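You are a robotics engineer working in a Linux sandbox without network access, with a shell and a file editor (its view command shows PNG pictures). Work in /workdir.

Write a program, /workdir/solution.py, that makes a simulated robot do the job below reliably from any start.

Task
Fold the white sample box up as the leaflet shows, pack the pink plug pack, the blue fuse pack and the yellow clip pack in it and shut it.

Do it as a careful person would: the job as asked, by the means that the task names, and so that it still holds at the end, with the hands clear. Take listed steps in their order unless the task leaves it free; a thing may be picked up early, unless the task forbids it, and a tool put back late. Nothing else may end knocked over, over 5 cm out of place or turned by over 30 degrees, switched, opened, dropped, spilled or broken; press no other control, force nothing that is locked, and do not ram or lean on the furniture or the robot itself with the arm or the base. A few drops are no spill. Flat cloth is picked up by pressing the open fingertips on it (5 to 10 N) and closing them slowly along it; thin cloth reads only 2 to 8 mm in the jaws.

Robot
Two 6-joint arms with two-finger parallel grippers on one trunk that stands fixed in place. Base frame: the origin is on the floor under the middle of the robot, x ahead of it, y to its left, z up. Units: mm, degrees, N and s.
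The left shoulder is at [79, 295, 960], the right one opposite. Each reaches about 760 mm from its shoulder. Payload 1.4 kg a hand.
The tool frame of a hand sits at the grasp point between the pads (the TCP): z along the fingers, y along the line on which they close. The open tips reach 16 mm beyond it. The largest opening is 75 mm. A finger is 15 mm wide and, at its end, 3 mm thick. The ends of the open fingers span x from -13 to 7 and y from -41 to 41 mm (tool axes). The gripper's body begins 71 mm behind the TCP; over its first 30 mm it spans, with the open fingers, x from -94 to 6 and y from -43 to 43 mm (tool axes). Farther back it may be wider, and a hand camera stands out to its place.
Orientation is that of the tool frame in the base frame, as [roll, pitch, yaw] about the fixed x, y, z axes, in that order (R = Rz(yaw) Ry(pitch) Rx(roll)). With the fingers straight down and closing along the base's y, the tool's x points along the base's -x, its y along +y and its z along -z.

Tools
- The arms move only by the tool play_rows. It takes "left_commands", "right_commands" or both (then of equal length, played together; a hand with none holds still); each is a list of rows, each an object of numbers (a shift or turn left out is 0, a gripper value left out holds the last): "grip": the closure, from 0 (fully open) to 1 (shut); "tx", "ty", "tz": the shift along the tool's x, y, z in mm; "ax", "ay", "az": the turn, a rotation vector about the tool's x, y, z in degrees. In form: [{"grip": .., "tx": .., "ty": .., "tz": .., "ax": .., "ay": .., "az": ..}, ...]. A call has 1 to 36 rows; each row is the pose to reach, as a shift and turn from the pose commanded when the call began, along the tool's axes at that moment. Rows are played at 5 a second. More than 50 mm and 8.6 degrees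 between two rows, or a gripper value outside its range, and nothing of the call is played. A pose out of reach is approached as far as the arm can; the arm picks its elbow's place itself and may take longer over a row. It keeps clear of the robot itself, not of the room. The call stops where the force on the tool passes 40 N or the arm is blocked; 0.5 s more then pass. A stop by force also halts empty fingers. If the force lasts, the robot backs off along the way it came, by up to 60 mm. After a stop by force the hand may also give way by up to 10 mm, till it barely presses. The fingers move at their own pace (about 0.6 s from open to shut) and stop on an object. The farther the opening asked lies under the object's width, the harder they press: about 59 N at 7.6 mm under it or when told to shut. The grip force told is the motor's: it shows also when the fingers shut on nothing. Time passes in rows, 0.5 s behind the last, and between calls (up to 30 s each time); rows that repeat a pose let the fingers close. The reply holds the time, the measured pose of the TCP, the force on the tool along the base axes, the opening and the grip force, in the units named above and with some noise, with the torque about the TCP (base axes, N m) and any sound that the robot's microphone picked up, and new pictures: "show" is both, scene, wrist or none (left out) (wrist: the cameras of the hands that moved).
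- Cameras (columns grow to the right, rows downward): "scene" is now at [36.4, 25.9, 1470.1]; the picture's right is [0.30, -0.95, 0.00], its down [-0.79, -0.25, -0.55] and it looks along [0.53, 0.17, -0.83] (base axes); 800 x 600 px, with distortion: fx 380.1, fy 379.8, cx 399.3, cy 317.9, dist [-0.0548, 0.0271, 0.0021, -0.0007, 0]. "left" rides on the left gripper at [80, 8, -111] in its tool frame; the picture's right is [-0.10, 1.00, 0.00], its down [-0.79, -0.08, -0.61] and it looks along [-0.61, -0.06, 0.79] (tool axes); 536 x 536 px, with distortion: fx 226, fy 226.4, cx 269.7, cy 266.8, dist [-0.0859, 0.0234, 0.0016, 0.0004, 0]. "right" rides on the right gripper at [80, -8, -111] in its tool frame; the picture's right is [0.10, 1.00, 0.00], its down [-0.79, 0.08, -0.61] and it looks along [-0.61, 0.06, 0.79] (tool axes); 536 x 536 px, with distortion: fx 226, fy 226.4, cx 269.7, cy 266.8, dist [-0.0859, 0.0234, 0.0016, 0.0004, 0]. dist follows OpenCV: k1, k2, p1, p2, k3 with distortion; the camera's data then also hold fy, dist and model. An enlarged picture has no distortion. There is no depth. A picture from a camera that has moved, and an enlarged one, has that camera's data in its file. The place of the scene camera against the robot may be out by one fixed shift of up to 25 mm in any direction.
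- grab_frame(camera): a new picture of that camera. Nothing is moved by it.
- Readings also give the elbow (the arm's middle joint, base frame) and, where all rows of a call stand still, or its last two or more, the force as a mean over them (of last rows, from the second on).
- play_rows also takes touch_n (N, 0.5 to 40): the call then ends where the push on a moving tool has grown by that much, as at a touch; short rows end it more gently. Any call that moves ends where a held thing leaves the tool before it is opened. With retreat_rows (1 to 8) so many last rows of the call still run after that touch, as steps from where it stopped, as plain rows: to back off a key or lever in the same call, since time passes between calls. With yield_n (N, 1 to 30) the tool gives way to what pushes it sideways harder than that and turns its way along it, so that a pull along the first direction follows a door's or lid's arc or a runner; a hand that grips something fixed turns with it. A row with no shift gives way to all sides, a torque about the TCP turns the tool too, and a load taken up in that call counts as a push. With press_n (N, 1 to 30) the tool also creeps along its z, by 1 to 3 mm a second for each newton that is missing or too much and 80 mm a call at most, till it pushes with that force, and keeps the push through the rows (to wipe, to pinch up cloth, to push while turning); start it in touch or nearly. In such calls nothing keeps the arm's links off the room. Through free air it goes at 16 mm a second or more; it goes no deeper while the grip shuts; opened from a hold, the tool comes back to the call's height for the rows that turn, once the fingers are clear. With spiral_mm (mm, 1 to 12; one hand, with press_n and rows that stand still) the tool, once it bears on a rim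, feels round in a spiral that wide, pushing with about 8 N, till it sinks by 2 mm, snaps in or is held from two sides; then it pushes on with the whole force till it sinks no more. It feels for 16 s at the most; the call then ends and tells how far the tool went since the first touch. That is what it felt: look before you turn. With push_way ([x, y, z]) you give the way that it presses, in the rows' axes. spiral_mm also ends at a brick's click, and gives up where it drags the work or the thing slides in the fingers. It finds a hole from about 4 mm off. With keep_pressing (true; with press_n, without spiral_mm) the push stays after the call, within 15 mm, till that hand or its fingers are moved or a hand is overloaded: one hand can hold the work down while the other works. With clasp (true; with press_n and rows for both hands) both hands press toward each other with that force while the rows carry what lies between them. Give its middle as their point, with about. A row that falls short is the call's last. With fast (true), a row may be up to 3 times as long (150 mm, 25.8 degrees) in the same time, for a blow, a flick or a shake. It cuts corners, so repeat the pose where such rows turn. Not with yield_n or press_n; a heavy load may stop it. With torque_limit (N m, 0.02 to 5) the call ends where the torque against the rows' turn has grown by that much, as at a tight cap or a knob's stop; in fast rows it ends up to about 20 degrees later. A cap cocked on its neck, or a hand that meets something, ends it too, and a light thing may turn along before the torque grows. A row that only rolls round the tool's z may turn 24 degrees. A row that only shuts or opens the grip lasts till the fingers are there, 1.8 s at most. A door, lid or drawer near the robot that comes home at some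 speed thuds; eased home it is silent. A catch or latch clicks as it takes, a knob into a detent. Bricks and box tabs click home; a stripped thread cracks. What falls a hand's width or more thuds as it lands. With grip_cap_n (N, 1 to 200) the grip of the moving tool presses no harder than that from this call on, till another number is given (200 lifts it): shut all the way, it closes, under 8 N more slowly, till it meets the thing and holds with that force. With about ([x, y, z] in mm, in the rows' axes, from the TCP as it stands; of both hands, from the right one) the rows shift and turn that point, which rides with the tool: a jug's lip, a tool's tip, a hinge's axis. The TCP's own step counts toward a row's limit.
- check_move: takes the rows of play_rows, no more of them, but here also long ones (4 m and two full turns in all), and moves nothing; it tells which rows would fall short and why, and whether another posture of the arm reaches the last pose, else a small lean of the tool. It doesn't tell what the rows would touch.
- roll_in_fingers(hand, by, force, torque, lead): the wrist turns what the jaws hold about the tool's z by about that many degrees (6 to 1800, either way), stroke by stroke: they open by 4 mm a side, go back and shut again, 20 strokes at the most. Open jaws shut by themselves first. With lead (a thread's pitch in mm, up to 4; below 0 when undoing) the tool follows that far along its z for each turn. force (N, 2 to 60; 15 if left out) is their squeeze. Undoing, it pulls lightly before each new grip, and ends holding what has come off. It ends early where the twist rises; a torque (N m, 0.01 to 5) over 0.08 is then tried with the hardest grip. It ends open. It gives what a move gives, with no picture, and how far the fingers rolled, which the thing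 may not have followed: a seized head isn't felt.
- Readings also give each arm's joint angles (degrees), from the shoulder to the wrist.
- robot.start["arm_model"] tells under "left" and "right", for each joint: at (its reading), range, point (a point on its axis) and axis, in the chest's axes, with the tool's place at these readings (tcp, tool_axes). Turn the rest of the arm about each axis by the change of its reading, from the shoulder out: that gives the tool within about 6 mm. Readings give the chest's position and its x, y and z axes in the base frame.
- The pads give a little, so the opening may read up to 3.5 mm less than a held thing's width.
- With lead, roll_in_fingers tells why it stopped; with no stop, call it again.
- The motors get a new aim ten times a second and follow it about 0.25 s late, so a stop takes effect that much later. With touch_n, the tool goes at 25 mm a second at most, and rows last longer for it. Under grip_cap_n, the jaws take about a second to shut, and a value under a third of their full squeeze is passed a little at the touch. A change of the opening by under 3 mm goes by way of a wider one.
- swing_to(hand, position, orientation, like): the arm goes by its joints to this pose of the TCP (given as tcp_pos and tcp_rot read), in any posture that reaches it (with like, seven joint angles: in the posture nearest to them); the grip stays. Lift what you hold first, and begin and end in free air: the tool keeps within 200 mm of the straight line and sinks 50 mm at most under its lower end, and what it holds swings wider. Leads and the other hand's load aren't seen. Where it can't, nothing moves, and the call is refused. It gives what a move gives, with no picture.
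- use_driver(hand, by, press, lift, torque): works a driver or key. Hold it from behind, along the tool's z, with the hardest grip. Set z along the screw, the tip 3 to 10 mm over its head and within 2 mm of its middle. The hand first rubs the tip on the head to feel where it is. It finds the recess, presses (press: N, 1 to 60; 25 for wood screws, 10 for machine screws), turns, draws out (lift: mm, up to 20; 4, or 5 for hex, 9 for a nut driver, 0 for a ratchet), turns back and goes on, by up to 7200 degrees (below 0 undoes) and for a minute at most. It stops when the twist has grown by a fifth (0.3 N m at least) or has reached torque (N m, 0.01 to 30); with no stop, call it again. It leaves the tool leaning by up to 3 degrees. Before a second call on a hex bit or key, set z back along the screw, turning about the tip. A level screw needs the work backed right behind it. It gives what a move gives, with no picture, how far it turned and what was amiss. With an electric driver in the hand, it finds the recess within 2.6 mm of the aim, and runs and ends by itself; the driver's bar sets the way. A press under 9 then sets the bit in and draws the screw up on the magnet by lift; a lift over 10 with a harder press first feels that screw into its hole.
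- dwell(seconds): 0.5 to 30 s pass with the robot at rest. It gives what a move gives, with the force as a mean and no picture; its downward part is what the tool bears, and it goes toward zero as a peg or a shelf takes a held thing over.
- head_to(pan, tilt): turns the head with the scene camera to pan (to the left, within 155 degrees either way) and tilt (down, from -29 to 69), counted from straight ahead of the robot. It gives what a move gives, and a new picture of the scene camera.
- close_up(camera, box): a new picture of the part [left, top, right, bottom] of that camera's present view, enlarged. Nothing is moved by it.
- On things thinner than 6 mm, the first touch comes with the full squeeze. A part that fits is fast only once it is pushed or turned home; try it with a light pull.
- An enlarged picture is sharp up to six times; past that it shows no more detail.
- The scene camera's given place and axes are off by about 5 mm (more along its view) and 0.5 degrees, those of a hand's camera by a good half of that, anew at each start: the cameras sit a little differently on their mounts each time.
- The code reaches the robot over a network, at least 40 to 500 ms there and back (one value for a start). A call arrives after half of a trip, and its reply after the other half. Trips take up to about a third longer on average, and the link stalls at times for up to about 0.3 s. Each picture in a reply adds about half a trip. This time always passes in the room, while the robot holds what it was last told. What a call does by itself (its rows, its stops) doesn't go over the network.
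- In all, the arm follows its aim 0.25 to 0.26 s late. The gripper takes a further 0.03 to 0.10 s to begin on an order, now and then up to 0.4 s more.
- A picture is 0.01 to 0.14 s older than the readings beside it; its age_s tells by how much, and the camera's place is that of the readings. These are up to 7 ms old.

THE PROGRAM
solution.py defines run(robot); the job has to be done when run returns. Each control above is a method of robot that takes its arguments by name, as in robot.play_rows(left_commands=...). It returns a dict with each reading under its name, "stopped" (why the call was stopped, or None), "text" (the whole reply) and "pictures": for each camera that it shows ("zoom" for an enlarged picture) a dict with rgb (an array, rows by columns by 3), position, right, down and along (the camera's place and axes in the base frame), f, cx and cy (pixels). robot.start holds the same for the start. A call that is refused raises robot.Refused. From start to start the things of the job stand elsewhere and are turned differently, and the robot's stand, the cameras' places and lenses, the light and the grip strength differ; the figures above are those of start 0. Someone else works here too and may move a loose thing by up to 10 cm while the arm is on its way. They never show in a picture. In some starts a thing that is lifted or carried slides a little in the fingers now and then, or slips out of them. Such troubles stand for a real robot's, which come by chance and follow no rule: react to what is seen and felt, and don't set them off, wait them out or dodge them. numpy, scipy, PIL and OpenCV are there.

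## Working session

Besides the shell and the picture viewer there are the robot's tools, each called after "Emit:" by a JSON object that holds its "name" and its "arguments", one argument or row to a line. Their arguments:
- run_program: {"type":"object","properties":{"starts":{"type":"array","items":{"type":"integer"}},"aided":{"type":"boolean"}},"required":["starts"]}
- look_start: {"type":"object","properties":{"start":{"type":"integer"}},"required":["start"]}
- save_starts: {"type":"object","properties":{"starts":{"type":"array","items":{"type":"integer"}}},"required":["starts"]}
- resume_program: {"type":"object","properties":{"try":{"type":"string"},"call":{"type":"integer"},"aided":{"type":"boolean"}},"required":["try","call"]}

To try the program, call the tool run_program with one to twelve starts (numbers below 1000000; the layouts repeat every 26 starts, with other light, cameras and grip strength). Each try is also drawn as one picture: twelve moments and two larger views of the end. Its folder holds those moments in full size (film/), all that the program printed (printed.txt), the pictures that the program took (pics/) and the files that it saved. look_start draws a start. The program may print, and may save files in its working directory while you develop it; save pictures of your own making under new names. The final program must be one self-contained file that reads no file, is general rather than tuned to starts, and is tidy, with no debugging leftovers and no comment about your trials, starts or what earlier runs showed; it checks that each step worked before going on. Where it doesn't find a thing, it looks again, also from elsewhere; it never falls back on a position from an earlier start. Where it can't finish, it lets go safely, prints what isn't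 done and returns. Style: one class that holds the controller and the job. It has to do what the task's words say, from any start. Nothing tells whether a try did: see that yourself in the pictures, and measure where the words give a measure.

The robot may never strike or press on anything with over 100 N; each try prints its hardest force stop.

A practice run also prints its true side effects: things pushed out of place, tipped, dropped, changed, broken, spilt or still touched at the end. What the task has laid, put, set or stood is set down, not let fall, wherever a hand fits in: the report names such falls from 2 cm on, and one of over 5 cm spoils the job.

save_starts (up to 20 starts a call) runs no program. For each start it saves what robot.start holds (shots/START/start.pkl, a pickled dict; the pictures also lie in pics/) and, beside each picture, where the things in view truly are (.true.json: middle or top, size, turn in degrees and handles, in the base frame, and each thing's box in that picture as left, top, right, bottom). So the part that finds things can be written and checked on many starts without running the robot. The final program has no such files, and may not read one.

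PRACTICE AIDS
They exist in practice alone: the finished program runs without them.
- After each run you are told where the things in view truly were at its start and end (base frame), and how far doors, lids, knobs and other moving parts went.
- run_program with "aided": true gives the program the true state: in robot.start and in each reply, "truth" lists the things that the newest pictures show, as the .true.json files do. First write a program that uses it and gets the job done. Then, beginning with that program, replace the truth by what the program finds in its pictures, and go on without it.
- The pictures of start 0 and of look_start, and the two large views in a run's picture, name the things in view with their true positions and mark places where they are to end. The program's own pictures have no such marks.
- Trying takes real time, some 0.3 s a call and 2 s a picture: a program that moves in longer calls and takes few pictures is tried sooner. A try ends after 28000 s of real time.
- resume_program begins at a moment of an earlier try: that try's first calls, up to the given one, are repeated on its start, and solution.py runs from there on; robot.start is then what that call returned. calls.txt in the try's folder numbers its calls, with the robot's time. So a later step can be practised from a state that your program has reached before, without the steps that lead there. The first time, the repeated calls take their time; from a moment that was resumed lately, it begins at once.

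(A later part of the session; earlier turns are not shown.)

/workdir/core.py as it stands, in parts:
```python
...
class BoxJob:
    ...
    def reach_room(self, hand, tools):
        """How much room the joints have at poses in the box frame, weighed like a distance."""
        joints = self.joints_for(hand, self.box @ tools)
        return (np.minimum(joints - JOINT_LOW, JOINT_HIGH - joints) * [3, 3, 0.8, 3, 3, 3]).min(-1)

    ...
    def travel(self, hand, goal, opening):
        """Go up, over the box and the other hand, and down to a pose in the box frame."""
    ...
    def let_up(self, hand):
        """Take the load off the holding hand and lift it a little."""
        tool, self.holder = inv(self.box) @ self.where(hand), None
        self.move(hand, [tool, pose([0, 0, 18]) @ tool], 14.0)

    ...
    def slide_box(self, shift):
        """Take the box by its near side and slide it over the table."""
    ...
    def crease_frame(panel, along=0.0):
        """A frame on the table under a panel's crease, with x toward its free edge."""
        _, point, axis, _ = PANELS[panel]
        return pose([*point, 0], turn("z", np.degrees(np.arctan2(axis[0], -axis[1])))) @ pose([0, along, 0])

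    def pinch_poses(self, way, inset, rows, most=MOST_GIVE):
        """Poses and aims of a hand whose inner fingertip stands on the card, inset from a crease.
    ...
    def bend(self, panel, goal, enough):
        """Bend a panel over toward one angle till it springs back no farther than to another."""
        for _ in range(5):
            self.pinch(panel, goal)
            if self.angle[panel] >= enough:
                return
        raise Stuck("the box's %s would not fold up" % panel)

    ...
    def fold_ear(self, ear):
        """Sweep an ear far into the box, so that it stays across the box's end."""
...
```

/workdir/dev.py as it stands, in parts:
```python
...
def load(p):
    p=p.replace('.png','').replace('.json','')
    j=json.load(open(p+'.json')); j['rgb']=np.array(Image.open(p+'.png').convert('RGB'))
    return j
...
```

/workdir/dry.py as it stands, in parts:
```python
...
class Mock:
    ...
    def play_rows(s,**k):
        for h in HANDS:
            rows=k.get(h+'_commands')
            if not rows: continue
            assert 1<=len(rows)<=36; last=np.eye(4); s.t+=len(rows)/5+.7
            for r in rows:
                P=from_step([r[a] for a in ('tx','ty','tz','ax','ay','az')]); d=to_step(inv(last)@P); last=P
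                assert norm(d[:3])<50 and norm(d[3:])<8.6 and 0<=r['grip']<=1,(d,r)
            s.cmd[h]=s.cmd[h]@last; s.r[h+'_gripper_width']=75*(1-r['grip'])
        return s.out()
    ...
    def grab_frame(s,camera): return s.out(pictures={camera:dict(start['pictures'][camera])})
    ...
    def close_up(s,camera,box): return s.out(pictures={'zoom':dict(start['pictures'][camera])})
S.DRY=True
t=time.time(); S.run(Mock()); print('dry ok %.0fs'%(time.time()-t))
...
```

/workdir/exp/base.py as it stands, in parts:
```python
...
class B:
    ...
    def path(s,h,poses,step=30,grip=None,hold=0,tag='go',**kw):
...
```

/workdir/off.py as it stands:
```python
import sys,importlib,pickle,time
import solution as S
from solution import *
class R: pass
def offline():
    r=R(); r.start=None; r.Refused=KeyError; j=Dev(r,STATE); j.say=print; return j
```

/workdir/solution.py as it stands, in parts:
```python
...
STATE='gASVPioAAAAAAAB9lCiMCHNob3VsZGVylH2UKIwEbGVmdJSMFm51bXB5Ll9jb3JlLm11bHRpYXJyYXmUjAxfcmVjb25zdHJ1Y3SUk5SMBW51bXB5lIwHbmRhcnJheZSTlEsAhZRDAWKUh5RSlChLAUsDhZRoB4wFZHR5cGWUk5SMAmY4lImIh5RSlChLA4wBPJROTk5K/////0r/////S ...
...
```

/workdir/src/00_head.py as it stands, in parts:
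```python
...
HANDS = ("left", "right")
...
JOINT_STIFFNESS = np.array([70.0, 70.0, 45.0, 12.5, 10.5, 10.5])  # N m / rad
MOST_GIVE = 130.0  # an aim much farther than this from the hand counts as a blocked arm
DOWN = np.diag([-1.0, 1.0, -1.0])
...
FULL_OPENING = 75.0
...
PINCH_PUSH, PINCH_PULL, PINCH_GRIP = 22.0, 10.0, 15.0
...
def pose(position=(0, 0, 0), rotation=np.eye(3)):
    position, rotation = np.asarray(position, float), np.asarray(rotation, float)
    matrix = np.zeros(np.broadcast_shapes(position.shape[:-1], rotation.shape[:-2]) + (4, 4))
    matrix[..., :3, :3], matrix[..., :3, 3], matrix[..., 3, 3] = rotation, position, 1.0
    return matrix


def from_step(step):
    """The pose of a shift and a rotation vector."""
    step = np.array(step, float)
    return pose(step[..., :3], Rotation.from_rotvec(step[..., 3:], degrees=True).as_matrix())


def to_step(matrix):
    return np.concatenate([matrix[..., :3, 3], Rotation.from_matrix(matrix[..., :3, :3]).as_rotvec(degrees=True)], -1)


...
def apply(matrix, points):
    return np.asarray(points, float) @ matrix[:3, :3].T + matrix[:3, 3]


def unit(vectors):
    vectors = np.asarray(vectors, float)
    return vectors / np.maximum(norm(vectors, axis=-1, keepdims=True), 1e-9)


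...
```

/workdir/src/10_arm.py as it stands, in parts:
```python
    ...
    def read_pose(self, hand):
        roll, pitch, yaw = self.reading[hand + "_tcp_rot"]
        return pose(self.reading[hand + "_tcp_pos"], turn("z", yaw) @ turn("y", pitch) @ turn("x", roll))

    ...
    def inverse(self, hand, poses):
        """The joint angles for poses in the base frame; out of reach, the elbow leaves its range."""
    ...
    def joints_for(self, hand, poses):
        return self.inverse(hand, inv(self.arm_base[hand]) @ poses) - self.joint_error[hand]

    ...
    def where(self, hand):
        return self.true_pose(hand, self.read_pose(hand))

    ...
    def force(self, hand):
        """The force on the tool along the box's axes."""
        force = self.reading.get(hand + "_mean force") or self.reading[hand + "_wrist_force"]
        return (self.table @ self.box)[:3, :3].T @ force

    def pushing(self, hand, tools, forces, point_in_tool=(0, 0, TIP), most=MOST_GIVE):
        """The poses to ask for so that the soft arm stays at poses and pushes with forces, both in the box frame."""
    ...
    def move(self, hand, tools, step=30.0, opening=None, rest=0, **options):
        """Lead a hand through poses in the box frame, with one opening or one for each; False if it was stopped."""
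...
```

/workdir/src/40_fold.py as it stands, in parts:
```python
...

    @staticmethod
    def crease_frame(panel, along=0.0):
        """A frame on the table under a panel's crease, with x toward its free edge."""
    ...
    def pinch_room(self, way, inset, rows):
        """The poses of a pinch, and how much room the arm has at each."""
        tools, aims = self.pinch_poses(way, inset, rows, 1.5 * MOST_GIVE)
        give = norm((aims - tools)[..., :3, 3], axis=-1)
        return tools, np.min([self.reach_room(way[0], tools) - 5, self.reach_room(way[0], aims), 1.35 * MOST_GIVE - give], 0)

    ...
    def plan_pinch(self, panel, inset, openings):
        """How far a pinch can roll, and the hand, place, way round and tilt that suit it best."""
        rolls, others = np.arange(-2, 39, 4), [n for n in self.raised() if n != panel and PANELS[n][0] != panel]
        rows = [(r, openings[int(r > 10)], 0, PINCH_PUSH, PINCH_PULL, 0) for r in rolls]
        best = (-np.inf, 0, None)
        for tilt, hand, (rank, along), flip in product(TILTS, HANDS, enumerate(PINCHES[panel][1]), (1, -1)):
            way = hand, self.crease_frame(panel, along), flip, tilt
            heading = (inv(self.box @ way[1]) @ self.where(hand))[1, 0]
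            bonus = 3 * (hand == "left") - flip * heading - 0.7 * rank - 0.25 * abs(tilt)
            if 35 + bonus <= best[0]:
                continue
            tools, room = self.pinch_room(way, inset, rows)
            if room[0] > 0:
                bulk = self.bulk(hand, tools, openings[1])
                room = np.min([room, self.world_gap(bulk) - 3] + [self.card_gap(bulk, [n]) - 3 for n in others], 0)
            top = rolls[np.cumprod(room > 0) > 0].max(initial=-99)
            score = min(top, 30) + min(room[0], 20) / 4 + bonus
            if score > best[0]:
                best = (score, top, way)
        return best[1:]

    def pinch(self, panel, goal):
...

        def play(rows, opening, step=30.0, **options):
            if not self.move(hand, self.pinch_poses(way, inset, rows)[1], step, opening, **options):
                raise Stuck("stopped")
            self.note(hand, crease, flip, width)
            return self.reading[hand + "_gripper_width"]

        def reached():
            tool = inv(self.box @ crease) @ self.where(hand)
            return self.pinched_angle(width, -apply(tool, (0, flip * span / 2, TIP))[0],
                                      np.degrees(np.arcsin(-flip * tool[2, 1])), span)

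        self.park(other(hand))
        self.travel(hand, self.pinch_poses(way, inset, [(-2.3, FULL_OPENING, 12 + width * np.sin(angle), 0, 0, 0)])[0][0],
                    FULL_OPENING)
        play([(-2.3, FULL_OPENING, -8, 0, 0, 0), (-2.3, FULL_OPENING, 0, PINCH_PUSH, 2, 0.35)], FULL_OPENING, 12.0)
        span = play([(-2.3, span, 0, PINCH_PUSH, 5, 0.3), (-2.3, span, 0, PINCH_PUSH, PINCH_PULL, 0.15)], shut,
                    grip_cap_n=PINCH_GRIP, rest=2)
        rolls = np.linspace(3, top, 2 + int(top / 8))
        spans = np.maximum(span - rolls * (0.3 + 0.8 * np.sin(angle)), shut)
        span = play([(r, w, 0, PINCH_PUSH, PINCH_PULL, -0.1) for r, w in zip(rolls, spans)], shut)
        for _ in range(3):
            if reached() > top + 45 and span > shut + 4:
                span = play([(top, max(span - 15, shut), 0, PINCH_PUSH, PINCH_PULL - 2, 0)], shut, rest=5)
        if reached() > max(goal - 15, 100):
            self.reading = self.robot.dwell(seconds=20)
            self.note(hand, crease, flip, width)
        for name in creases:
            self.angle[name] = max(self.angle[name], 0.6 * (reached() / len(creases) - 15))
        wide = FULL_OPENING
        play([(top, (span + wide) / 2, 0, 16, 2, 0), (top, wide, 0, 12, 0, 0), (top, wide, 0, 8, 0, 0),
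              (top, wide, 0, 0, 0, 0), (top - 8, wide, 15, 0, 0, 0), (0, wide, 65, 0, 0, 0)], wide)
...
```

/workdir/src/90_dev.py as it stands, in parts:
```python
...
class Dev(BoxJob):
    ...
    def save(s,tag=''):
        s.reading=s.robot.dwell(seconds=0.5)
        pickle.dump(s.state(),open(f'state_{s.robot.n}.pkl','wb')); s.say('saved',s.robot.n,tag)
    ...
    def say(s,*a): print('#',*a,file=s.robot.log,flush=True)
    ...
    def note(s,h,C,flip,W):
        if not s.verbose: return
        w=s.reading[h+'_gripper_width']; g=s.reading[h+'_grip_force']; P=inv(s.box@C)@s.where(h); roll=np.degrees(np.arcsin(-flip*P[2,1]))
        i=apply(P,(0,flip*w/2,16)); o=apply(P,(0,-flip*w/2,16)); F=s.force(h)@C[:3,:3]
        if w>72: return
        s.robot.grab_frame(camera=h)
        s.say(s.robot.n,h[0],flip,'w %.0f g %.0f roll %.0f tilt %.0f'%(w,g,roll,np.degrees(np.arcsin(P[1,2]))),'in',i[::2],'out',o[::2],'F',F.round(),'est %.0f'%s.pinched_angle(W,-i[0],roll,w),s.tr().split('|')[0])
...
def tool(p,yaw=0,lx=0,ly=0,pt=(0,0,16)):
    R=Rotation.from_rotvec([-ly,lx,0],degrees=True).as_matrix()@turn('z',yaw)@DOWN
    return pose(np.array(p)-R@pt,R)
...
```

View /workdir/pics/m.jpg

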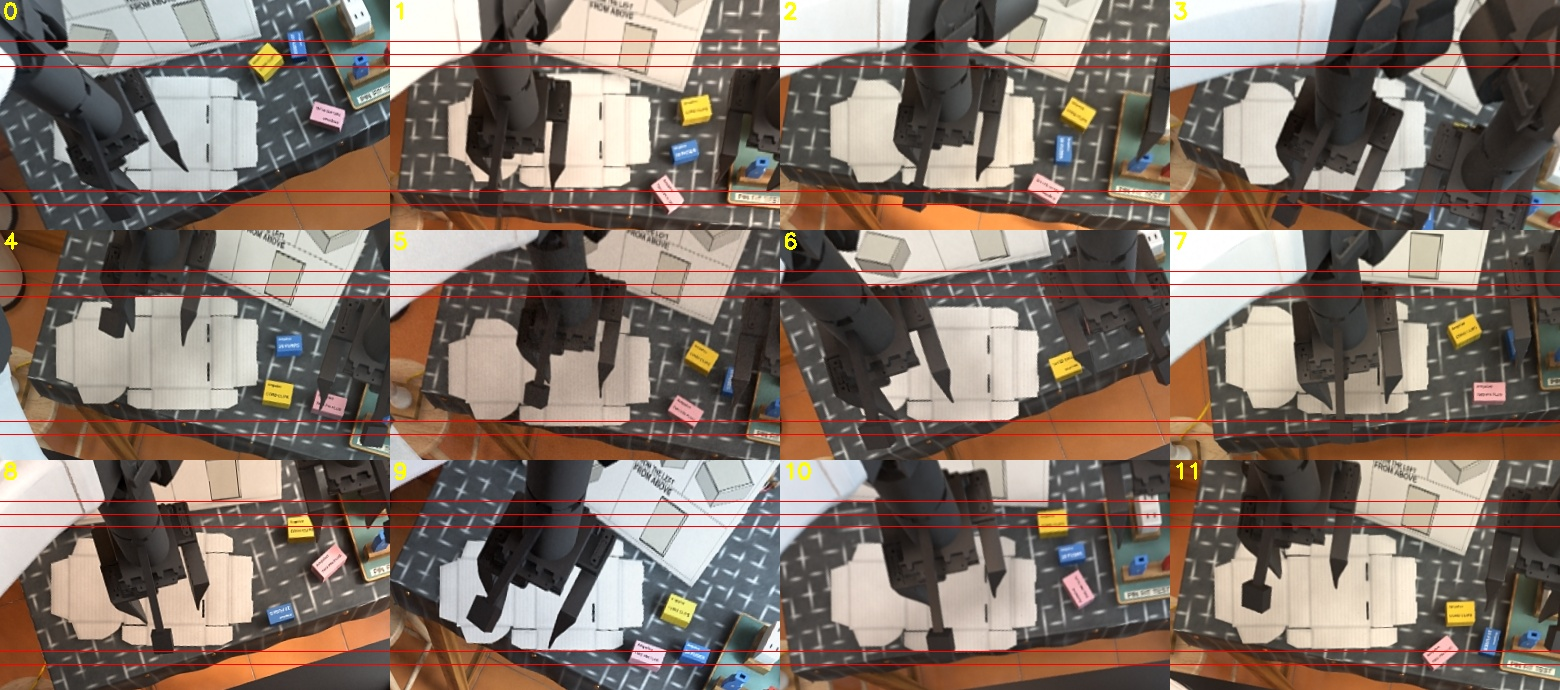

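```bash
cd /workdir && cat > exp/e25.py <<'E'
def run(robot):
    j=Dev(robot,STATE)
    j.slide_box(pose([-40,0,0])); j.save(); j.bend('far side',143,76)
    j.save()
    for e in ('far back ear','near back ear','far front ear','near front ear'):
        t=time.time(); j.fold_ear(e); j.say(e,j.holder,time.time()-t,[(inv(j.box)@j.where(h))[:3,[0,2]].T.round(1).tolist() for h in HANDS]); j.save()
E
./b e25 037 73 'LOOK|ear|swept'
```

```text
Traceback (most recent call last):
  File "/workdir/dry.py", line 36, in <module>
    t=time.time(); S.run(Mock()); print('dry ok %.0fs'%(time.time()-t))
                   ~~~~~^^^^^^^^
  File "/workdir/solution.py", line 934, in run
    j.slide_box(pose([-40,0,0])); j.save(); j.bend('far side',143,76)
                                            ~~~~~~^^^^^^^^^^^^^^^^^^^
  File "/workdir/solution.py", line 781, in bend
    self.pinch(panel, goal)
    ~~~~~~~~~~^^^^^^^^^^^^^
  File "/workdir/solution.py", line 741, in pinch
    raise Stuck("the box's %s is out of reach" % panel)
solution.Stuck: the box's far side is out of reach
```

```bash
cd /workdir && cat > /tmp/t.py <<'E'
import sys; sys.path.insert(0,'/workdir')
from off import *
j=offline(); B=j.box
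for dx in (0,-25,-40,-55):
  j.box=B@pose([dx,0,0])
  for h,al,flip,tilt in (('left',45,1,0),('left',45,-1,0),('left',45,1,-15),('left',45,1,-30),('left',22,1,-15),('right',-45,-1,15)):
    way=(h,j.crease_frame('far side',al),flip,tilt)
    rows=[(-2,70,0,22,10,0),(24,30,0,22,10,0)]
    t,a=j.pinch_poses(way,27,rows,1000); _,a2=j.pinch_poses(way,27,rows)
    print(dx,h,al,flip,tilt,'elbow',j.joints_for(h,j.box@t)[:,2],'aim',j.joints_for(h,j.box@a2)[:,2:4].ravel(),'give',norm((a-t)[:,:3,3],axis=-1),(a-t)[0,:3,3])
E
python3 /tmp/t.py
```

```text
0 left 45 1 0 elbow [13.3 91.9] aim [20.7 93.2 98.  30.5] give [173.  263.1] [-130.3   33.3 -108.8]
0 left 45 -1 0 elbow [13.3 78.9] aim [21.1 91.  85.4 37.3] give [175.6 232. ] [-141.3   25.7 -101. ]
0 left 45 1 -15 elbow [13.3 94.7] aim [ 20.3  88.7 100.9  23.5] give [175.5 260.8] [-121.4   35.  -121.8]
0 left 45 1 -30 elbow [31.6 93.5] aim [ 38.4  74.5 100.   19.4] give [188.1 243.3] [-126.1   35.9 -134.9]
0 left 22 1 -15 elbow [13.3 93.1] aim [20.3 88.2 99.3 23.8] give [181.2 265.1] [-126.3   39.1 -123.9]
0 right -45 -1 15 elbow [ 58.6 102.2] aim [ 65.6  54.4 108.2  11.3] give [198.5 266.9] [-138.5  -76.4 -119.9]
-25 left 45 1 0 elbow [36.2 99.8] aim [ 43.8  81.5 106.1  27. ] give [166.7 257.6] [-126.    33.9 -103.8]
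-25 left 45 -1 0 elbow [13.3 87.4] aim [21.1 91.2 93.9 33.6] give [155.5 224.7] [-118.8   17.9  -98.7]
-25 left 45 1 -15 elbow [ 48.2 102.8] aim [ 55.6  70.7 109.1  19.6] give [178.9 255.1] [-133.8   39.  -112.2]
-25 left 45 1 -30 elbow [ 53.6 101.8] aim [ 60.7  63.2 108.3  15.1] give [185.2 236.4] [-132.1   37.7 -124.3]
-25 left 22 1 -15 elbow [ 45.4 101.2] aim [ 52.7  71.6 107.4  19.9] give [182.5 259.5] [-134.6   43.  -115.5]
-25 right -45 -1 15 elbow [ 69.9 108.4] aim [ 77.   48.6 114.3   8.6] give [195.6 260.8] [-138.3  -81.4 -111.9]
-40 left 45 1 0 elbow [ 48.9 104.3] aim [ 56.7  75.2 110.6  25.1] give [166.6 254.3] [-129.7   36.1  -98.1]
-40 left 45 -1 0 elbow [13.3 92. ] aim [21.1 91.2 98.7 31.6] give [144.  220.2] [-105.4   13.   -97.3]
-40 left 45 1 -15 elbow [ 57.9 107.3] aim [ 65.4  65.9 113.7  17.5] give [177.3 251.8] [-135.9   40.4 -106.4]
-40 left 45 1 -30 elbow [ 62.4 106.5] aim [ 69.6  58.7 113.1  12.7] give [182.3 232.3] [-133.3   38.5 -118.3]
-40 left 22 1 -15 elbow [ 55.7 105.8] aim [ 63.1  66.4 112.   17.7] give [181.1 256.2] [-137.    44.7 -109.7]
-40 right -45 -1 15 elbow [ 75.8 111.8] aim [ 82.9  45.6 117.8   7.1] give [193.7 257.2] [-137.5  -84.1 -107.4]
-55 left 45 1 0 elbow [ 58.2 108.6] aim [ 66.1  70.6 114.9  23.2] give [165.3 251. ] [-131.6   37.9  -92.7]
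-55 left 45 -1 0 elbow [35.5 96.4] aim [ 43.6  79.8 103.1  29.8] give [144.5 215.6] [-109.1   16.2  -93.3]
-55 left 45 1 -15 elbow [ 65.9 111.7] aim [ 73.5  61.9 118.1  15.4] give [175.1 248.5] [-137.1   41.6 -100.8]
-55 left 45 1 -30 elbow [ 69.9 111. ] aim [ 77.2  54.9 117.7  10.4] give [179.2 228.3] [-133.8   39.3 -112.5]
-55 left 22 1 -15 elbow [ 64.  110.2] aim [ 71.5  62.3 116.5  15.6] give [179.2 252.9] [-138.3   46.3 -104.1]
-55 right -45 -1 15 elbow [ 81.1 115.1] aim [ 88.3  42.9 121.1   5.7] give [191.6 253.4] [-136.3  -86.8 -103. ]
```

```bash
cd /workdir && python3 - <<'E'
import re
p='src/40_fold.py'; s=open(p).read()
old=s[s.index("        tools, aims = self.pinch_poses(way, inset, rows, 1.5"):s.index("    @staticmethod\n    def pinched_angle")]
new='''        tools, aims = self.pinch_poses(way, inset, rows)
        return tools, np.minimum(self.reach_room(way[0], tools) - 3, self.reach_room(way[0], aims))

    def pinch_strength(self, way, inset):
        """The share of a pinch's usual forces that the soft arm can bring up."""
        tools, aims = self.pinch_poses(way, inset, [(0, FULL_OPENING, 0, PINCH_PUSH, PINCH_PULL, 0)], np.inf)
        return min(1.0, MOST_GIVE / norm((aims - tools)[0, :3, 3]))

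'''
s=s.replace(old,new)
s=s.replace("grip_cap_n=PINCH_GRIP, rest=2)","grip_cap_n=PINCH_GRIP * self.pinch_strength(way, inset), rest=2)")
s=s.replace("score = min(top, 30) + min(room[0], 20) / 4 + bonus","score = min(top, 30) + min(room[0], 20) / 4 + bonus + 20 * (self.pinch_strength(way, inset) - 1)")
open(p,'w').write(s)
E
./b e25 037 73 'LOOK|ear|swept'
```

```text
# 99 swept left aim [69.2 25.9 34. ] at [69.2 25.9 34. ] F [ 0.9 -0.3 -0. ] gap 47/47 floor=45.0 front=45.0 rim=45.0 inner=45.0 back=45.0 lid=45.0 flap=45.0 NS=45.0 NFE=4
# far back ear right 3.3289830684661865 [[[-0.0, -1.0, 0.0], [0.1, -0.0, -1.0]], [[-0.7, 0.7, 0.2], [-0.2, 0.1, -1.0]]]
# 110 swept left aim [-69.   29.4  23.2] at [-69.   29.4  23.2] F [ 0.9 -0.3 -0. ] gap 53/53 floor=45.0 front=45.0 rim=45.0 inner=45.0 back=45.0 lid=45.0 flap=45.0 NS=45.
# near back ear right 2.762021541595459 [[[-0.0, -1.0, -0.0], [-0.1, 0.0, -1.0]], [[-1.0, -0.3, 0.1], [-0.1, 0.0, -1.0]]]
# 121 swept right aim [ 64.6 -25.9  31.2] at [ 64.6 -25.9  31.2] F [ 0.1 -0.1 -0.3] gap 63/63 floor=45.0 front=45.0 rim=45.0 inner=45.0 back=45.0 lid=45.0 flap=45.0 NS=45
# far front ear left 3.190108299255371 [[[-0.7, -0.7, 0.0], [0.0, -0.1, -1.0]], [[0.0, -1.0, -0.1], [0.1, 0.1, -1.0]]]
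# 132 swept right aim [-64.5 -29.9  25.3] at [-64.5 -29.9  25.3] F [ 0.1 -0.1 -0.3] gap 63/63 floor=45.0 front=45.0 rim=45.0 inner=45.0 back=45.0 lid=45.0 flap=45.0 NS=45
# near front ear left 3.5937886238098145 [[[-1.0, 0.3, 0.0], [-0.1, -0.1, -1.0]], [[-0.5, 0.9, 0.1], [-0.1, 0.0, -1.0]]]
dry ok 13s
```

Emit:
{"name": "resume_program", "arguments": {
  "try": "runs/037_start7",
  "call": 73,
  "aided": true
}}

```text
start 7: the program crashed; ended at 166 s after 14 calls; force stops 0; side effects: none; picture: runs/039_start7/film.png
truly, at the start (base frame, mm): white sample box middle [458.0, 43.0, 751.0], turned -5.0 degrees; pink plug pack middle [357.0, -225.0, 759.0], turned -95.0 degrees; white sample box inside top [458.0, 44.0, 753.0], turned -5.0 degrees; blue fuse pack middle [452.0, -289.0, 759.0], turned 8.0 degrees; yellow clip pack middle [484.0, -187.0, 759.0], turned -68.0 degrees; blue trial plug middle [405.0, -365.0, 794.0], turned -90.0 degrees; white sample box left side middle [365.0, 50.0, 751.0], turned to -0.0 degrees (shut 90.0, open 0.0); white sample box left front ear middle [358.0, -35.0, 751.0], turned to -0.0 degrees (shut 90.0, open 0.0); red trial plug middle [405.0, -430.0, 794.0], turned -90.0 degrees; white sample box left back ear middle [372.0, 133.0, 751.0], turned to 0.0 degrees (shut 90.0, open 0.0); white sample box inner wall middle [447.0, -90.0, 751.0], turned to 0.0 degrees (shut 90.0, open 0.0); white twin adaptor middle [507.0, -400.0, 786.0], turned -90.0 degrees; white sample box front wall middle [451.0, -40.0, 751.0], turned to -0.0 degrees (shut 90.0, open 0.0); white sample box wall top middle [449.0, -65.0, 751.0], turned to -0.0 degrees (shut 90.0, open 0.0); white sample box back wall middle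 [465.0, 126.0, 751.0], turned to -0.0 degrees (shut 90.0, open 0.0); white sample box left lid wing middle [389.0, 213.0, 751.0], turned to 0.0 degrees (shut 90.0, open 0.0)
truly, at the end (base frame, mm): white sample box middle [432.0, 48.0, 751.0], turned -6.0 degrees; pink plug pack middle [357.0, -225.0, 759.0], turned -95.0 degrees; white sample box inside top [433.0, 49.0, 753.0], turned -6.0 degrees; blue fuse pack middle [452.0, -289.0, 759.0], turned 8.0 degrees; yellow clip pack middle [484.0, -187.0, 759.0], turned -68.0 degrees; white sample box right side middle [525.0, 38.0, 754.0], turned to 6.0 degrees (shut 90.0, open 0.0); white sample box right back ear middle [533.0, 120.0, 754.0], turned to 0.3 degrees (shut 90.0, open 0.0); white sample box back wall middle [441.0, 131.0, 752.0], turned to 0.1 degrees (shut 90.0, open 0.0); white sample box right front ear middle [516.0, -47.0, 754.0], turned to 0.2 degrees (shut 90.0, open 0.0); white sample box front wall middle [423.0, -35.0, 752.0], turned to 0.0 degrees (shut 90.0, open 0.0); white sample box left side middle [358.0, 56.0, 773.0], turned to 81.2 degrees (shut 90.0, open 0.0); white sample box wall top middle [421.0, -60.0, 752.0], turned to -0.0 degrees (shut 90.0, open 0.0); white sample box left back ear middle [366.0, 138.0, 773.0], turned to -0.8 degrees (shut 90.0, open 0.0); white sample box right lid wing middle [532.0, 202.0, 752.0], turned to 0.0 degrees (shut 90.0, open 0.0); white sample box lid middle [450.0, 208.0, 752.0], turned to -0.2 degrees (shut 90.0, open 0.0); white sample box inner wall middle [418.0, -84.0, 752.0], turned to -0.0 degrees (shut 90.0, open 0.0)
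truly, parts that move: white sample box left side turns from 90 (shut) to 0 (open) degrees: -0 at the start, -0 to 81.5 on the way, 81.2 at the end; white sample box left front ear turns from 90 (shut) to 0 (open) degrees: -0 at the start, -0.8 to -0 on the way, -0.8 at the end; white sample box left back ear turns from 90 (shut) to 0 (open) degrees: 0 at the start, -0.8 to 0 on the way, -0.8 at the end; white sample box inner wall turns from 90 (shut) to 0 (open) degrees: 0 at the start, 0 to 0 on the way, -0 at the end; white sample box front wall turns from 90 (shut) to 0 (open) degrees: -0 at the start, -0 to -0 on the way, 0 at the end; white sample box wall top turns from 90 (shut) to 0 (open) degrees: -0 at the start, -0 to -0 on the way, -0 at the end; white sample box back wall turns from 90 (shut) to 0 (open) degrees: -0 at the start, -0 to 0.2 on the way, 0.1 at the end; white sample box left lid wing turns from 90 (shut) to 0 (open) degrees: 0 at the start, 0 to 0 on the way, 0 at the end
Traceback (most recent call last):
  File "solution.py", line 938, in run
    j.slide_box(pose([-40,0,0])); j.save(); j.bend('far side',143,76)
                                            ~~~~~~^^^^^^^^^^^^^^^^^^^
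  File "solution.py", line 785, in bend
    self.pinch(panel, goal)
    ~~~~~~~~~~^^^^^^^^^^^^^
  File "solution.py", line 768, in pinch
    span = play([(r, w, 0, PINCH_PUSH, PINCH_PULL, -0.1) for r, w in zip(rolls, spans)], shut)
  File "solution.py", line 751, in play
    raise Stuck("stopped")
<run_path>.Stuck: stopped
```

```bash
cd /workdir && W=200 ./lg
```

```text
/workdir/runs/039_start7
# 80 LOOK [-27.5   3.1  -1.5] NS=81
# saved 81 
# 86 l 1 w 68 g 12 roll -3 tilt 0 in [-33.1   0.8] out [35.  -3.1] F [ 7.  1. 22.] est 35 NS=81.2 NBE=-0.8 
87 play_rows 166.4 [([0.8, 0.2, -1.0], 37.1), ([0.4, 0.0, -0.2], 0.0)] ['stops so far: 1', 'stopped in row 6 (left hand): the arm was blocked (hand on something outside); the commanded pose is now the
```

```bash
cd /workdir && tail -8 runs/039_start7/log.txt | cut -c1-600; cat > /tmp/t.py <<'E'
import sys; sys.path.insert(0,'/workdir')
from off import *
j=offline()
import glob
for run in ('036','037','038','039'):
  for n,cmd,r in pickle.load(open(f'runs/{run}_start7/calls.pkl','rb')):
    j.reading=r
    for h in HANDS:
        d=to_step(inv(j.read_pose(h))@cmd[h])
        if norm(d[:3])>85 or (r['stopped'] and h=='left'): print(run,n,h,'%.0f mm %.0f deg'%(norm(d[:3]),norm(d[3:])),j.inverse(h,cmd[h])-j.inverse(h,j.read_pose(h)),(r['stopped'] or '')[:60])
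E
python3 /tmp/t.py; tail -3 runs/039_start7/calls.txt | cut -c1-900
```

```text
# saved 81 
82 play_rows 157.8 [([-4.1, 1.5, 0.6], 74.9), ([0.1, 0.2, -0.3], 0.0)] [] 
83 play_rows 158.8 [([-4.6, 2.6, -0.9], 74.9), ([0.3, -0.1, -0.3], 0.0)] [] 
84 play_rows 162.1 [([-3.6, 1.1, 25.6], 74.6), ([-0.3, -0.1, 0.6], 0.0)] [] 
85 play_rows 163.5 [([5.9, -0.3, 22.3], 68.2), ([0.0, 0.0, 0.3], 0.0)] [] 
86 grab_frame None [] ['taken'] 
# 86 l 1 w 68 g 12 roll -3 tilt 0 in [-33.1   0.8] out [35.  -3.1] F [ 7.  1. 22.] est 35 NS=81.2 NBE=-0.8 
87 play_rows 166.4 [([0.8, 0.2, -1.0], 37.1), ([0.4, 0.0, -0.2], 0.0)] ['stops so far: 1', 'stopped in row 6 (left hand): the arm was blocked (hand on something outside); the commanded pose is now the measured one'] stopped in row 6 (left hand): the arm was blocked (hand on something outside); the commanded pose is now the measured one
036 65 left 95 mm 12 deg [  2.    6.7   1.  -18.5  -3.9   3.2] 
038 76 left 4 mm 0 deg [ 0.7 -0.3 -0.2  0.6  0.3  0.9] stopped in row 16 (right hand): the arm was blocked (hand on
038 77 left 4 mm 0 deg [ 0.7 -0.3 -0.2  0.6  0.3  0.9] stopped in row 8 (right hand): the arm was blocked (hand on 
038 79 left 4 mm 0 deg [ 0.7 -0.3 -0.2  0.6  0.3  0.9] stopped in row 13 (right hand): the arm was blocked (hand on
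038 86 left 4 mm 0 deg [ 0.7 -0.3 -0.1  0.6  0.3  0.9] stopped in row 16 (right hand): the arm was blocked (hand on
038 87 left 4 mm 0 deg [ 0.7 -0.3 -0.1  0.6  0.3  0.9] stopped in row 8 (right hand): the arm was blocked (hand on 
038 89 left 4 mm 0 deg [ 0.7 -0.3 -0.1  0.6  0.3  0.9] stopped in row 12 (right hand): the arm was blocked (hand on
038 96 left 4 mm 0 deg [ 0.7 -0.4 -0.1  0.6  0.3  0.9] stopped in row 20 (right hand): the arm was blocked (hand on
038 97 left 4 mm 0 deg [ 0.6 -0.4 -0.1  0.6  0.3  0.9] stopped in row 8 (right hand): the arm was blocked (hand on 
038 99 left 4 mm 0 deg [ 0.7 -0.4 -0.1  0.6  0.3  0.9] stopped in row 13 (right hand): the arm was blocked (hand on
038 106 left 4 mm 0 deg [ 0.7 -0.4 -0.   0.5  0.3  0.9] stopped in row 16 (right hand): the arm was blocked (hand on
038 107 left 4 mm 0 deg [ 0.7 -0.4  0.   0.5  0.3  0.9] stopped in row 9 (right hand): the arm was blocked (hand on 
038 109 left 4 mm 0 deg [ 0.7 -0.4  0.   0.5  0.3  0.9] stopped in row 13 (right hand): the arm was blocked (hand on
038 116 left 4 mm 0 deg [ 0.7 -0.4  0.   0.6  0.3  0.9] stopped in row 15 (right hand): the arm was blocked (hand on
038 117 left 4 mm 0 deg [ 0.7 -0.4  0.   0.6  0.3  0.9] stopped in row 8 (right hand): the arm was blocked (hand on 
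038 119 left 4 mm 0 deg [ 0.7 -0.4  0.   0.5  0.3  0.9] stopped in row 12 (right hand): the arm was blocked (hand on
038 126 left 4 mm 0 deg [ 0.6 -0.5  0.1  0.5  0.3  0.8] stopped in row 20 (right hand): the arm was blocked (hand on
038 127 left 4 mm 0 deg [ 0.7 -0.5  0.1  0.5  0.3  0.8] stopped in row 8 (right hand): the arm was blocked (hand on 
038 129 left 4 mm 0 deg [ 0.6 -0.5  0.1  0.5  0.3  0.8] stopped in row 12 (right hand): the arm was blocked (hand on
038 135 left 4 mm 0 deg [ 0.6 -0.5  0.2  0.5  0.3  0.8] stopped in row 4 (right hand): the force on the tool passed 
039 84 left 122 mm 17 deg [-0.1  9.4  5.7  1.3 -4.8  0. ] 
039 85 left 122 mm 21 deg [-1.   8.2  5.9  6.9 -2.6  1.1] 
039 87 left 0 mm 0 deg [0. 0. 0. 0. 0. 0.] stopped in row 6 (left hand): the arm was blocked (hand on s
85 163.5 s play_rows
86 163.7 s grab_frame
87 166.4 s play_rows
```

```bash
cd /workdir && cat > /tmp/t.py <<'E'
import sys,os; sys.path.insert(0,'/workdir')
run=sys.argv[1]
src=open('/workdir/dry.py').read().replace("sys.path.insert(0,'/workdir')","sys.path.insert(0,'/workdir/runs/%s_start7')"%run)
src=src[:src.index('S.DRY=True')]
exec(src)
calls={n:(c,r) for n,c,r in pickle.load(open(f'/workdir/runs/{run}_start7/calls.pkl','rb'))}
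import glob
looks={int(f[-7:-4]):pickle.load(open(f,'rb')) for f in glob.glob(f'/workdir/runs/{run}_start7/look_*.pkl')}
J=[]
def look(s,h,p=()):
    s.robot.grab_frame(camera=h); L=looks[s.robot.n]; s.box=L['tbox']; s.angle=dict(L['tangle'])
Dev.look=look
oi=Dev.__init__
def init(s,*a): oi(s,*a); J.append(s)
Dev.__init__=init
class M(Mock):
    def play_rows(s,**k):
        j=J[0]; n=j.robot.n; c,r=calls[n]
        for h in HANDS:
            if h+'_commands' in k and r['stopped'] and 'blocked' in r['stopped']:
                row=int(r['stopped'].split()[3]); j.reading=r; out=[]
                for q in k[h+'_commands'][max(row-3,0):row]:
                    P=j.command[h]@from_step([q[a] for a in ('tx','ty','tz','ax','ay','az')]); d=to_step(inv(j.read_pose(h))@P)
                    out.append('%.0fmm %.0fd'%(norm(d[:3]),norm(d[3:])))
                print(n,row,len(k[h+'_commands']),out,j.inverse(h,P)-j.inverse(h,j.read_pose(h)),(inv(j.box)@j.where(h))[:3,2:].T.ravel().round(2).tolist())
        s.r=dict(r); s.cmd=dict(c); return dict(r,text='')
    def out(s,**k): return dict(s.r,text='',stopped=None,**k)
try: S.run(M())
except Exception as e: print(repr(e))
E
python3 /tmp/t.py 039; python3 /tmp/t.py 038 | head -9
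```

```text
Traceback (most recent call last):
  File "/tmp/t.py", line 6, in <module>
    calls={n:(c,r) for n,c,r in pickle.load(open(f'/workdir/runs/{run}_start7/calls.pkl','rb'))}
                                            ~~~~^^^^^^^^^^^^^^^^^^^^^^^^^^^^^^^^^^^^^^^^^^^^^^
FileNotFoundError: [Errno 2] No such file or directory: '/workdir/runs/<function run at 0x7f476aedff60>_start7/calls.pkl'
Traceback (most recent call last):
  File "/tmp/t.py", line 6, in <module>
    calls={n:(c,r) for n,c,r in pickle.load(open(f'/workdir/runs/{run}_start7/calls.pkl','rb'))}
                                            ~~~~^^^^^^^^^^^^^^^^^^^^^^^^^^^^^^^^^^^^^^^^^^^^^^
FileNotFoundError: [Errno 2] No such file or directory: '/workdir/runs/<function run at 0x7fa83791bc40>_start7/calls.pkl'
```

```bash
cd /workdir && sed -i 's/^run=/RUN=/; s/%run)/%RUN)/; s/{run}/{RUN}/g' /tmp/t.py && python3 /tmp/t.py 039; python3 /tmp/t.py 038 | head -9
```

```text
KeyError(74)
76 16 16 ['143mm 20d', '155mm 22d', '167mm 23d'] [ 0.3 12.2  4.8  5.7  3.1  1.1] [-0.03, 0.48, -0.88, 76.62, -28.4, 21.99]
77 8 10 ['183mm 29d', '193mm 32d', '205mm 35d'] [ 2.6 13.   5.9 14.9 -1.   2.5] [-0.01, 0.49, -0.87, 79.47, -25.15, 19.31]
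79 13 13 ['244mm 59d', '257mm 54d', '267mm 49d'] [ 0.4 10.9  5.9 31.1 -7.3  5.1] [0.51, 0.57, -0.65, 20.12, -12.01, 21.62]
86 16 16 ['139mm 20d', '150mm 22d', '161mm 23d'] [-1.5 11.4  4.9  2.1 12.5  1.8] [-0.2, 0.54, -0.82, 35.36, -6.12, 20.92]
87 8 10 ['176mm 28d', '184mm 31d', '193mm 33d'] [ 1.2 12.7  5.6 13.1  6.8  2.2] [-0.14, 0.56, -0.82, 47.3, -4.22, 19.66]
89 12 12 ['243mm 58d', '257mm 54d', '266mm 49d'] [ 0.8 11.6  5.4 30.6 -5.8  4.5] [0.49, 0.59, -0.65, 14.32, -12.45, 21.1]
UnboundLocalError("cannot access local variable 'P' where it is not associated with a value")
```

```bash
cd /workdir && sed -i 's/j=J\[0\]; n=j.robot.n; c,r=calls\[n\]/j=J[0]; n=j.robot.n; c,r=calls.get(n) or calls[n+1]/' /tmp/t.py && python3 /tmp/t.py 039; cp /tmp/t.py replay.py; grep -l "was blocked" runs/*/log.txt; cat > /tmp/t.py <<'E'
import sys; sys.path.insert(0,'/workdir')
from off import *
j=offline()
import glob
o=[]
for f in sorted(glob.glob('runs/*/calls.pkl')):
  for n,cmd,r in pickle.load(open(f,'rb')):
    j.reading=r
    for h in HANDS:
        d=to_step(inv(j.read_pose(h))@cmd[h])
        if norm(d[:3])>100 or norm(d[3:])>16: o.append((f[5:8],n,h[0],round(norm(d[:3])),round(norm(d[3:])),abs(j.inverse(h,cmd[h])-j.inverse(h,j.read_pose(h))).max().round()))
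print(sorted(o,key=lambda a:-a[3])[:5]); print(sorted(o,key=lambda a:-a[4])[:5]); print(sorted(o,key=lambda a:-a[5])[:5])
E
python3 /tmp/t.py
```

```text
87 6 6 ['123mm 37d', '125mm 30d', '127mm 23d'] [-0.7  4.4  3.7 14.3  0.8  2.4] [0.64, -0.02, -0.77, 55.27, 19.98, 34.06]
Stuck('stopped')
runs/038_start7/log.txt
runs/039_start7/log.txt
[('031', 68, 'l', 146, 27, np.float64(13.0)), ('024', 54, 'l', 137, 25, np.float64(12.0)), ('024', 63, 'l', 126, 23, np.float64(11.0)), ('039', 84, 'l', 122, 17, np.float64(9.0)), ('039', 85, 'l', 122, 21, np.float64(8.0))]
[('031', 68, 'l', 146, 27, np.float64(13.0)), ('024', 54, 'l', 137, 25, np.float64(12.0)), ('024', 63, 'l', 126, 23, np.float64(11.0)), ('034', 41, 'r', 115, 22, np.float64(12.0)), ('034', 42, 'r', 115, 22, np.float64(12.0))]
[('031', 68, 'l', 146, 27, np.float64(13.0)), ('024', 54, 'l', 137, 25, np.float64(12.0)), ('034', 41, 'r', 115, 22, np.float64(12.0)), ('034', 42, 'r', 115, 22, np.float64(12.0)), ('034', 43, 'r', 115, 22, np.float64(12.0))]
```

```bash
cd /workdir && cat > exp/e26.py <<'E'
def run(robot):
    j=Dev(robot,STATE); h='left'
    sh=apply(inv(j.table@j.box),j.shoulder[h]); u=unit(sh[:2])
    for lean,pull,p,fs in ((25,.3,(10,0,3),np.arange(10,24,1.)),(0,-.25,(-10,20,3),np.arange(22,38,2.))):
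        P=tool(p,60,*(lean*u)); j.travel(h,pose([0,0,15])@P,0); j.move(h,[pose([0,0,-4])@P],10)
        for f in fs:
            A=j.pushing(h,P,[*(pull*f*u),-f],most=400); ok=j.move(h,[A],10); d=to_step(inv(j.where(h))@j.box@A)
            j.say(f,ok,'%.0f mm %.1f deg'%(norm(d[:3]),norm(d[3:])),j.force(h))
            if not ok or j.force(h)[2]>35: break
        j.let_up(h)
E
./b e26 039 81
```

```text
dry ok 0s
```

Emit:
{"name": "resume_program", "arguments": {
  "try": "runs/039_start7",
  "call": 81,
  "aided": true
}}

```text
start 7: the program ran to its end; ended at 177 s after 15 calls; force stops 0; side effects: none; picture: runs/040_start7/film.png
truly, at the start (base frame, mm): white sample box middle [458.0, 43.0, 751.0], turned -5.0 degrees; pink plug pack middle [357.0, -225.0, 759.0], turned -95.0 degrees; white sample box inside top [458.0, 44.0, 753.0], turned -5.0 degrees; blue fuse pack middle [452.0, -289.0, 759.0], turned 8.0 degrees; yellow clip pack middle [484.0, -187.0, 759.0], turned -68.0 degrees; blue trial plug middle [405.0, -365.0, 794.0], turned -90.0 degrees; white sample box left side middle [365.0, 50.0, 751.0], turned to -0.0 degrees (shut 90.0, open 0.0); white sample box left front ear middle [358.0, -35.0, 751.0], turned to -0.0 degrees (shut 90.0, open 0.0); red trial plug middle [405.0, -430.0, 794.0], turned -90.0 degrees; white sample box left back ear middle [372.0, 133.0, 751.0], turned to 0.0 degrees (shut 90.0, open 0.0); white sample box inner wall middle [447.0, -90.0, 751.0], turned to 0.0 degrees (shut 90.0, open 0.0); white twin adaptor middle [507.0, -400.0, 786.0], turned -90.0 degrees; white sample box front wall middle [451.0, -40.0, 751.0], turned to -0.0 degrees (shut 90.0, open 0.0); white sample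 box wall top middle [449.0, -65.0, 751.0], turned to -0.0 degrees (shut 90.0, open 0.0); white sample box back wall middle [465.0, 126.0, 751.0], turned to -0.0 degrees (shut 90.0, open 0.0); white sample box left lid wing middle [389.0, 213.0, 751.0], turned to 0.0 degrees (shut 90.0, open 0.0)
truly, at the end (base frame, mm): white sample box middle [431.0, 48.0, 751.0], turned -6.0 degrees; pink plug pack middle [357.0, -225.0, 759.0], turned -95.0 degrees; white sample box inside top [431.0, 50.0, 753.0], turned -6.0 degrees; blue fuse pack middle [452.0, -289.0, 759.0], turned 8.0 degrees; yellow clip pack middle [484.0, -187.0, 759.0], turned -68.0 degrees; white sample box left side middle [357.0, 56.0, 773.0], turned to 81.2 degrees (shut 90.0, open 0.0); white sample box back wall middle [440.0, 131.0, 751.0], turned to 0.0 degrees (shut 90.0, open 0.0); white sample box left back ear middle [365.0, 138.0, 773.0], turned to -0.8 degrees (shut 90.0, open 0.0); white sample box front wall middle [422.0, -35.0, 752.0], turned to 0.0 degrees (shut 90.0, open 0.0); white sample box left front ear middle [347.0, -29.0, 773.0], turned to -0.8 degrees (shut 90.0, open 0.0); white sample box right side middle [524.0, 38.0, 752.0], turned to 0.2 degrees (shut 90.0, open 0.0); white sample box lid middle [449.0, 208.0, 752.0], turned to 0.0 degrees (shut 90.0, open 0.0); white sample box right back ear middle [532.0, 120.0, 752.0], turned to 0.3 degrees (shut 90.0, open 0.0); white sample box left lid wing middle [367.0, 220.0, 752.0], turned to 0.0 degrees (shut 90.0, open 0.0); white sample box wall top middle [419.0, -59.0, 752.0], turned to -0.0 degrees (shut 90.0, open 0.0); white sample box inner wall middle [417.0, -84.0, 752.0], turned to -0.0 degrees (shut 90.0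, open 0.0)
truly, parts that move: white sample box left side turns from 90 (shut) to 0 (open) degrees: -0 at the start, -0 to 81.5 on the way, 81.2 at the end; white sample box left front ear turns from 90 (shut) to 0 (open) degrees: -0 at the start, -0.8 to -0 on the way, -0.8 at the end; white sample box left back ear turns from 90 (shut) to 0 (open) degrees: 0 at the start, -0.8 to 0 on the way, -0.8 at the end; white sample box inner wall turns from 90 (shut) to 0 (open) degrees: 0 at the start, 0 to 0 on the way, -0 at the end; white sample box front wall turns from 90 (shut) to 0 (open) degrees: -0 at the start, -0 to -0 on the way, 0 at the end; white sample box wall top turns from 90 (shut) to 0 (open) degrees: -0 at the start, -0 to -0 on the way, -0 at the end; white sample box back wall turns from 90 (shut) to 0 (open) degrees: -0 at the start, -0 to 0.2 on the way, 0 at the end; white sample box left lid wing turns from 90 (shut) to 0 (open) degrees: 0 at the start, 0 to 0 on the way, 0 at the end
```

```bash
cd /workdir && W=200 ./lg
```

```text
/workdir/runs/040_start7
# 10.0 True 101 mm 17.8 deg [ 1.2 -1.1 14.5]
# 11.0 True 108 mm 19.4 deg [ 1.3  0.6 16.7]
86 play_rows 163.1 [([-0.2, -0.6, 0.1], 0.0), ([0.4, 0.1, 0.2], 0.0)] ['stops so far: 1', 'stopped in row 1 (left hand): the arm was blocked (hand on something outside); the commanded pose is now the 
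# 12.0 False 132 mm 24.1 deg [-0.1 -0.6  0.1]
87 play_rows 164.3 [([-0.7, 0.9, -0.9], 0.0), ([0.5, 0.2, 0.4], 0.0)] ['stops so far: 1'] 
88 play_rows 166.7 [([0.0, -0.3, 0.9], 0.0), ([-0.1, 0.0, 0.5], 0.0)] ['stops so far: 1'] 
89 play_rows 167.7 [([0.6, -0.4, 5.1], 0.0), ([-0.1, 0.3, 0.0], 0.0)] ['stops so far: 1'] 
90 play_rows 169.8 [([-0.8, 1.5, 27.4], 0.0), ([0.2, -0.2, 0.1], 0.0)] ['stops so far: 1'] 
# 22.0 True 64 mm 3.9 deg [-1.   1.4 27.4]
91 play_rows 170.7 [([-1.5, 1.9, 29.0], 0.0), ([-0.1, 0.1, 0.2], 0.0)] ['stops so far: 1'] 
# 24.0 True 70 mm 4.6 deg [-1.7  1.7 29. ]
92 play_rows 171.5 [([-2.6, 2.0, 30.0], 0.0), ([-0.3, -1.0, 1.0], 0.0)] ['stops so far: 1'] 
# 26.0 True 72 mm 4.9 deg [-2.8  1.7 30. ]
93 play_rows 172.4 [([-3.1, 1.1, 33.2], 0.0), ([0.5, 0.2, -0.6], 0.0)] ['stops so far: 1'] 
# 28.0 True 76 mm 5.4 deg [-3.2  0.8 33.2]
94 play_rows 173.3 [([-4.9, 2.0, 33.8], 0.0), ([0.0, -0.9, 0.3], 0.0)] ['stops so far: 1'] 
# 30.0 True 82 mm 5.9 deg [-5.1  1.5 33.8]
95 play_rows 174.3 [([-1.4, 1.8, 36.1], 0.0), ([-0.2, -0.1, 0.6], 0.0)] ['stops so far: 1'] 
# 32.0 True 88 mm 6.3 deg [-1.6  1.6 36.1]
96 play_rows 176.8 [([-3.2, 1.4, 1.4], 0.0), ([0.4, -0.3, -0.1], 0.0)] ['stops so far: 1'] 
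```

```bash
cd /workdir && python3 - <<'E'
p='src/00_head.py'; s=open(p).read()
s=s.replace("MOST_GIVE = 130.0  # an aim much farther than this from the hand counts as a blocked arm","MOST_GIVE = 100.0  # a move that ends with the aim much farther than this from the hand counts as blocked\nPASSING_GIVE = 180.0")
open(p,'w').write(s)
p='src/40_fold.py'; s=open(p).read()
s=s.replace("return min(1.0, MOST_GIVE / norm","return min(1.0, PASSING_GIVE / norm")
s=s.replace("tools, aims = self.pinch_poses(way, inset, rows)\n","tools, aims = self.pinch_poses(way, inset, rows, PASSING_GIVE)\n")
a=s.index("        def play(rows"); b=s.index("        def reached")
s=s[:a]+'''        def play(rows, opening, step=30.0, **options):
            most = np.array([PASSING_GIVE] * (len(rows) - 1) + [MOST_GIVE])[:, None]
            self.move(hand, self.pinch_poses(way, inset, rows, most)[1], step, opening, **options)
            self.note(hand, crease, flip, width)
            return self.reading[hand + "_gripper_width"]

'''+s[b:]
a=s.index("        span = play([(-2.3, span"); b=s.index("        for _ in range(3):\n            if reached()")
s=s[:a]+'''        rolls = np.linspace(3, top, 2 + int(top / 8))
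        spans = np.maximum(span - rolls * (0.3 + 0.8 * np.sin(angle)), shut)
        span = play([(-2.3, span, 0, PINCH_PUSH, PINCH_PULL * t, 0.45 - 0.3 * t) for t in (0.5, 0.8, 0.9, 1)]
                    + [(r, w, 0, PINCH_PUSH, PINCH_PULL, -0.1) for r, w in zip([*rolls, top], [*spans, spans[-1]])],
                    shut, 40.0, grip_cap_n=PINCH_GRIP * self.pinch_strength(way, inset))
'''+s[b:]
open(p,'w').write(s)
E
cat > exp/e25.py <<'E'
def run(robot):
    j=Dev(robot,STATE)
    j.bend('far side',143,76)
    j.save()
    for e in ('far back ear','near back ear','far front ear','near front ear'):
        t=time.time(); j.fold_ear(e); j.save()
E
./b e25 039 81
```

```text
dry ok 18s
```

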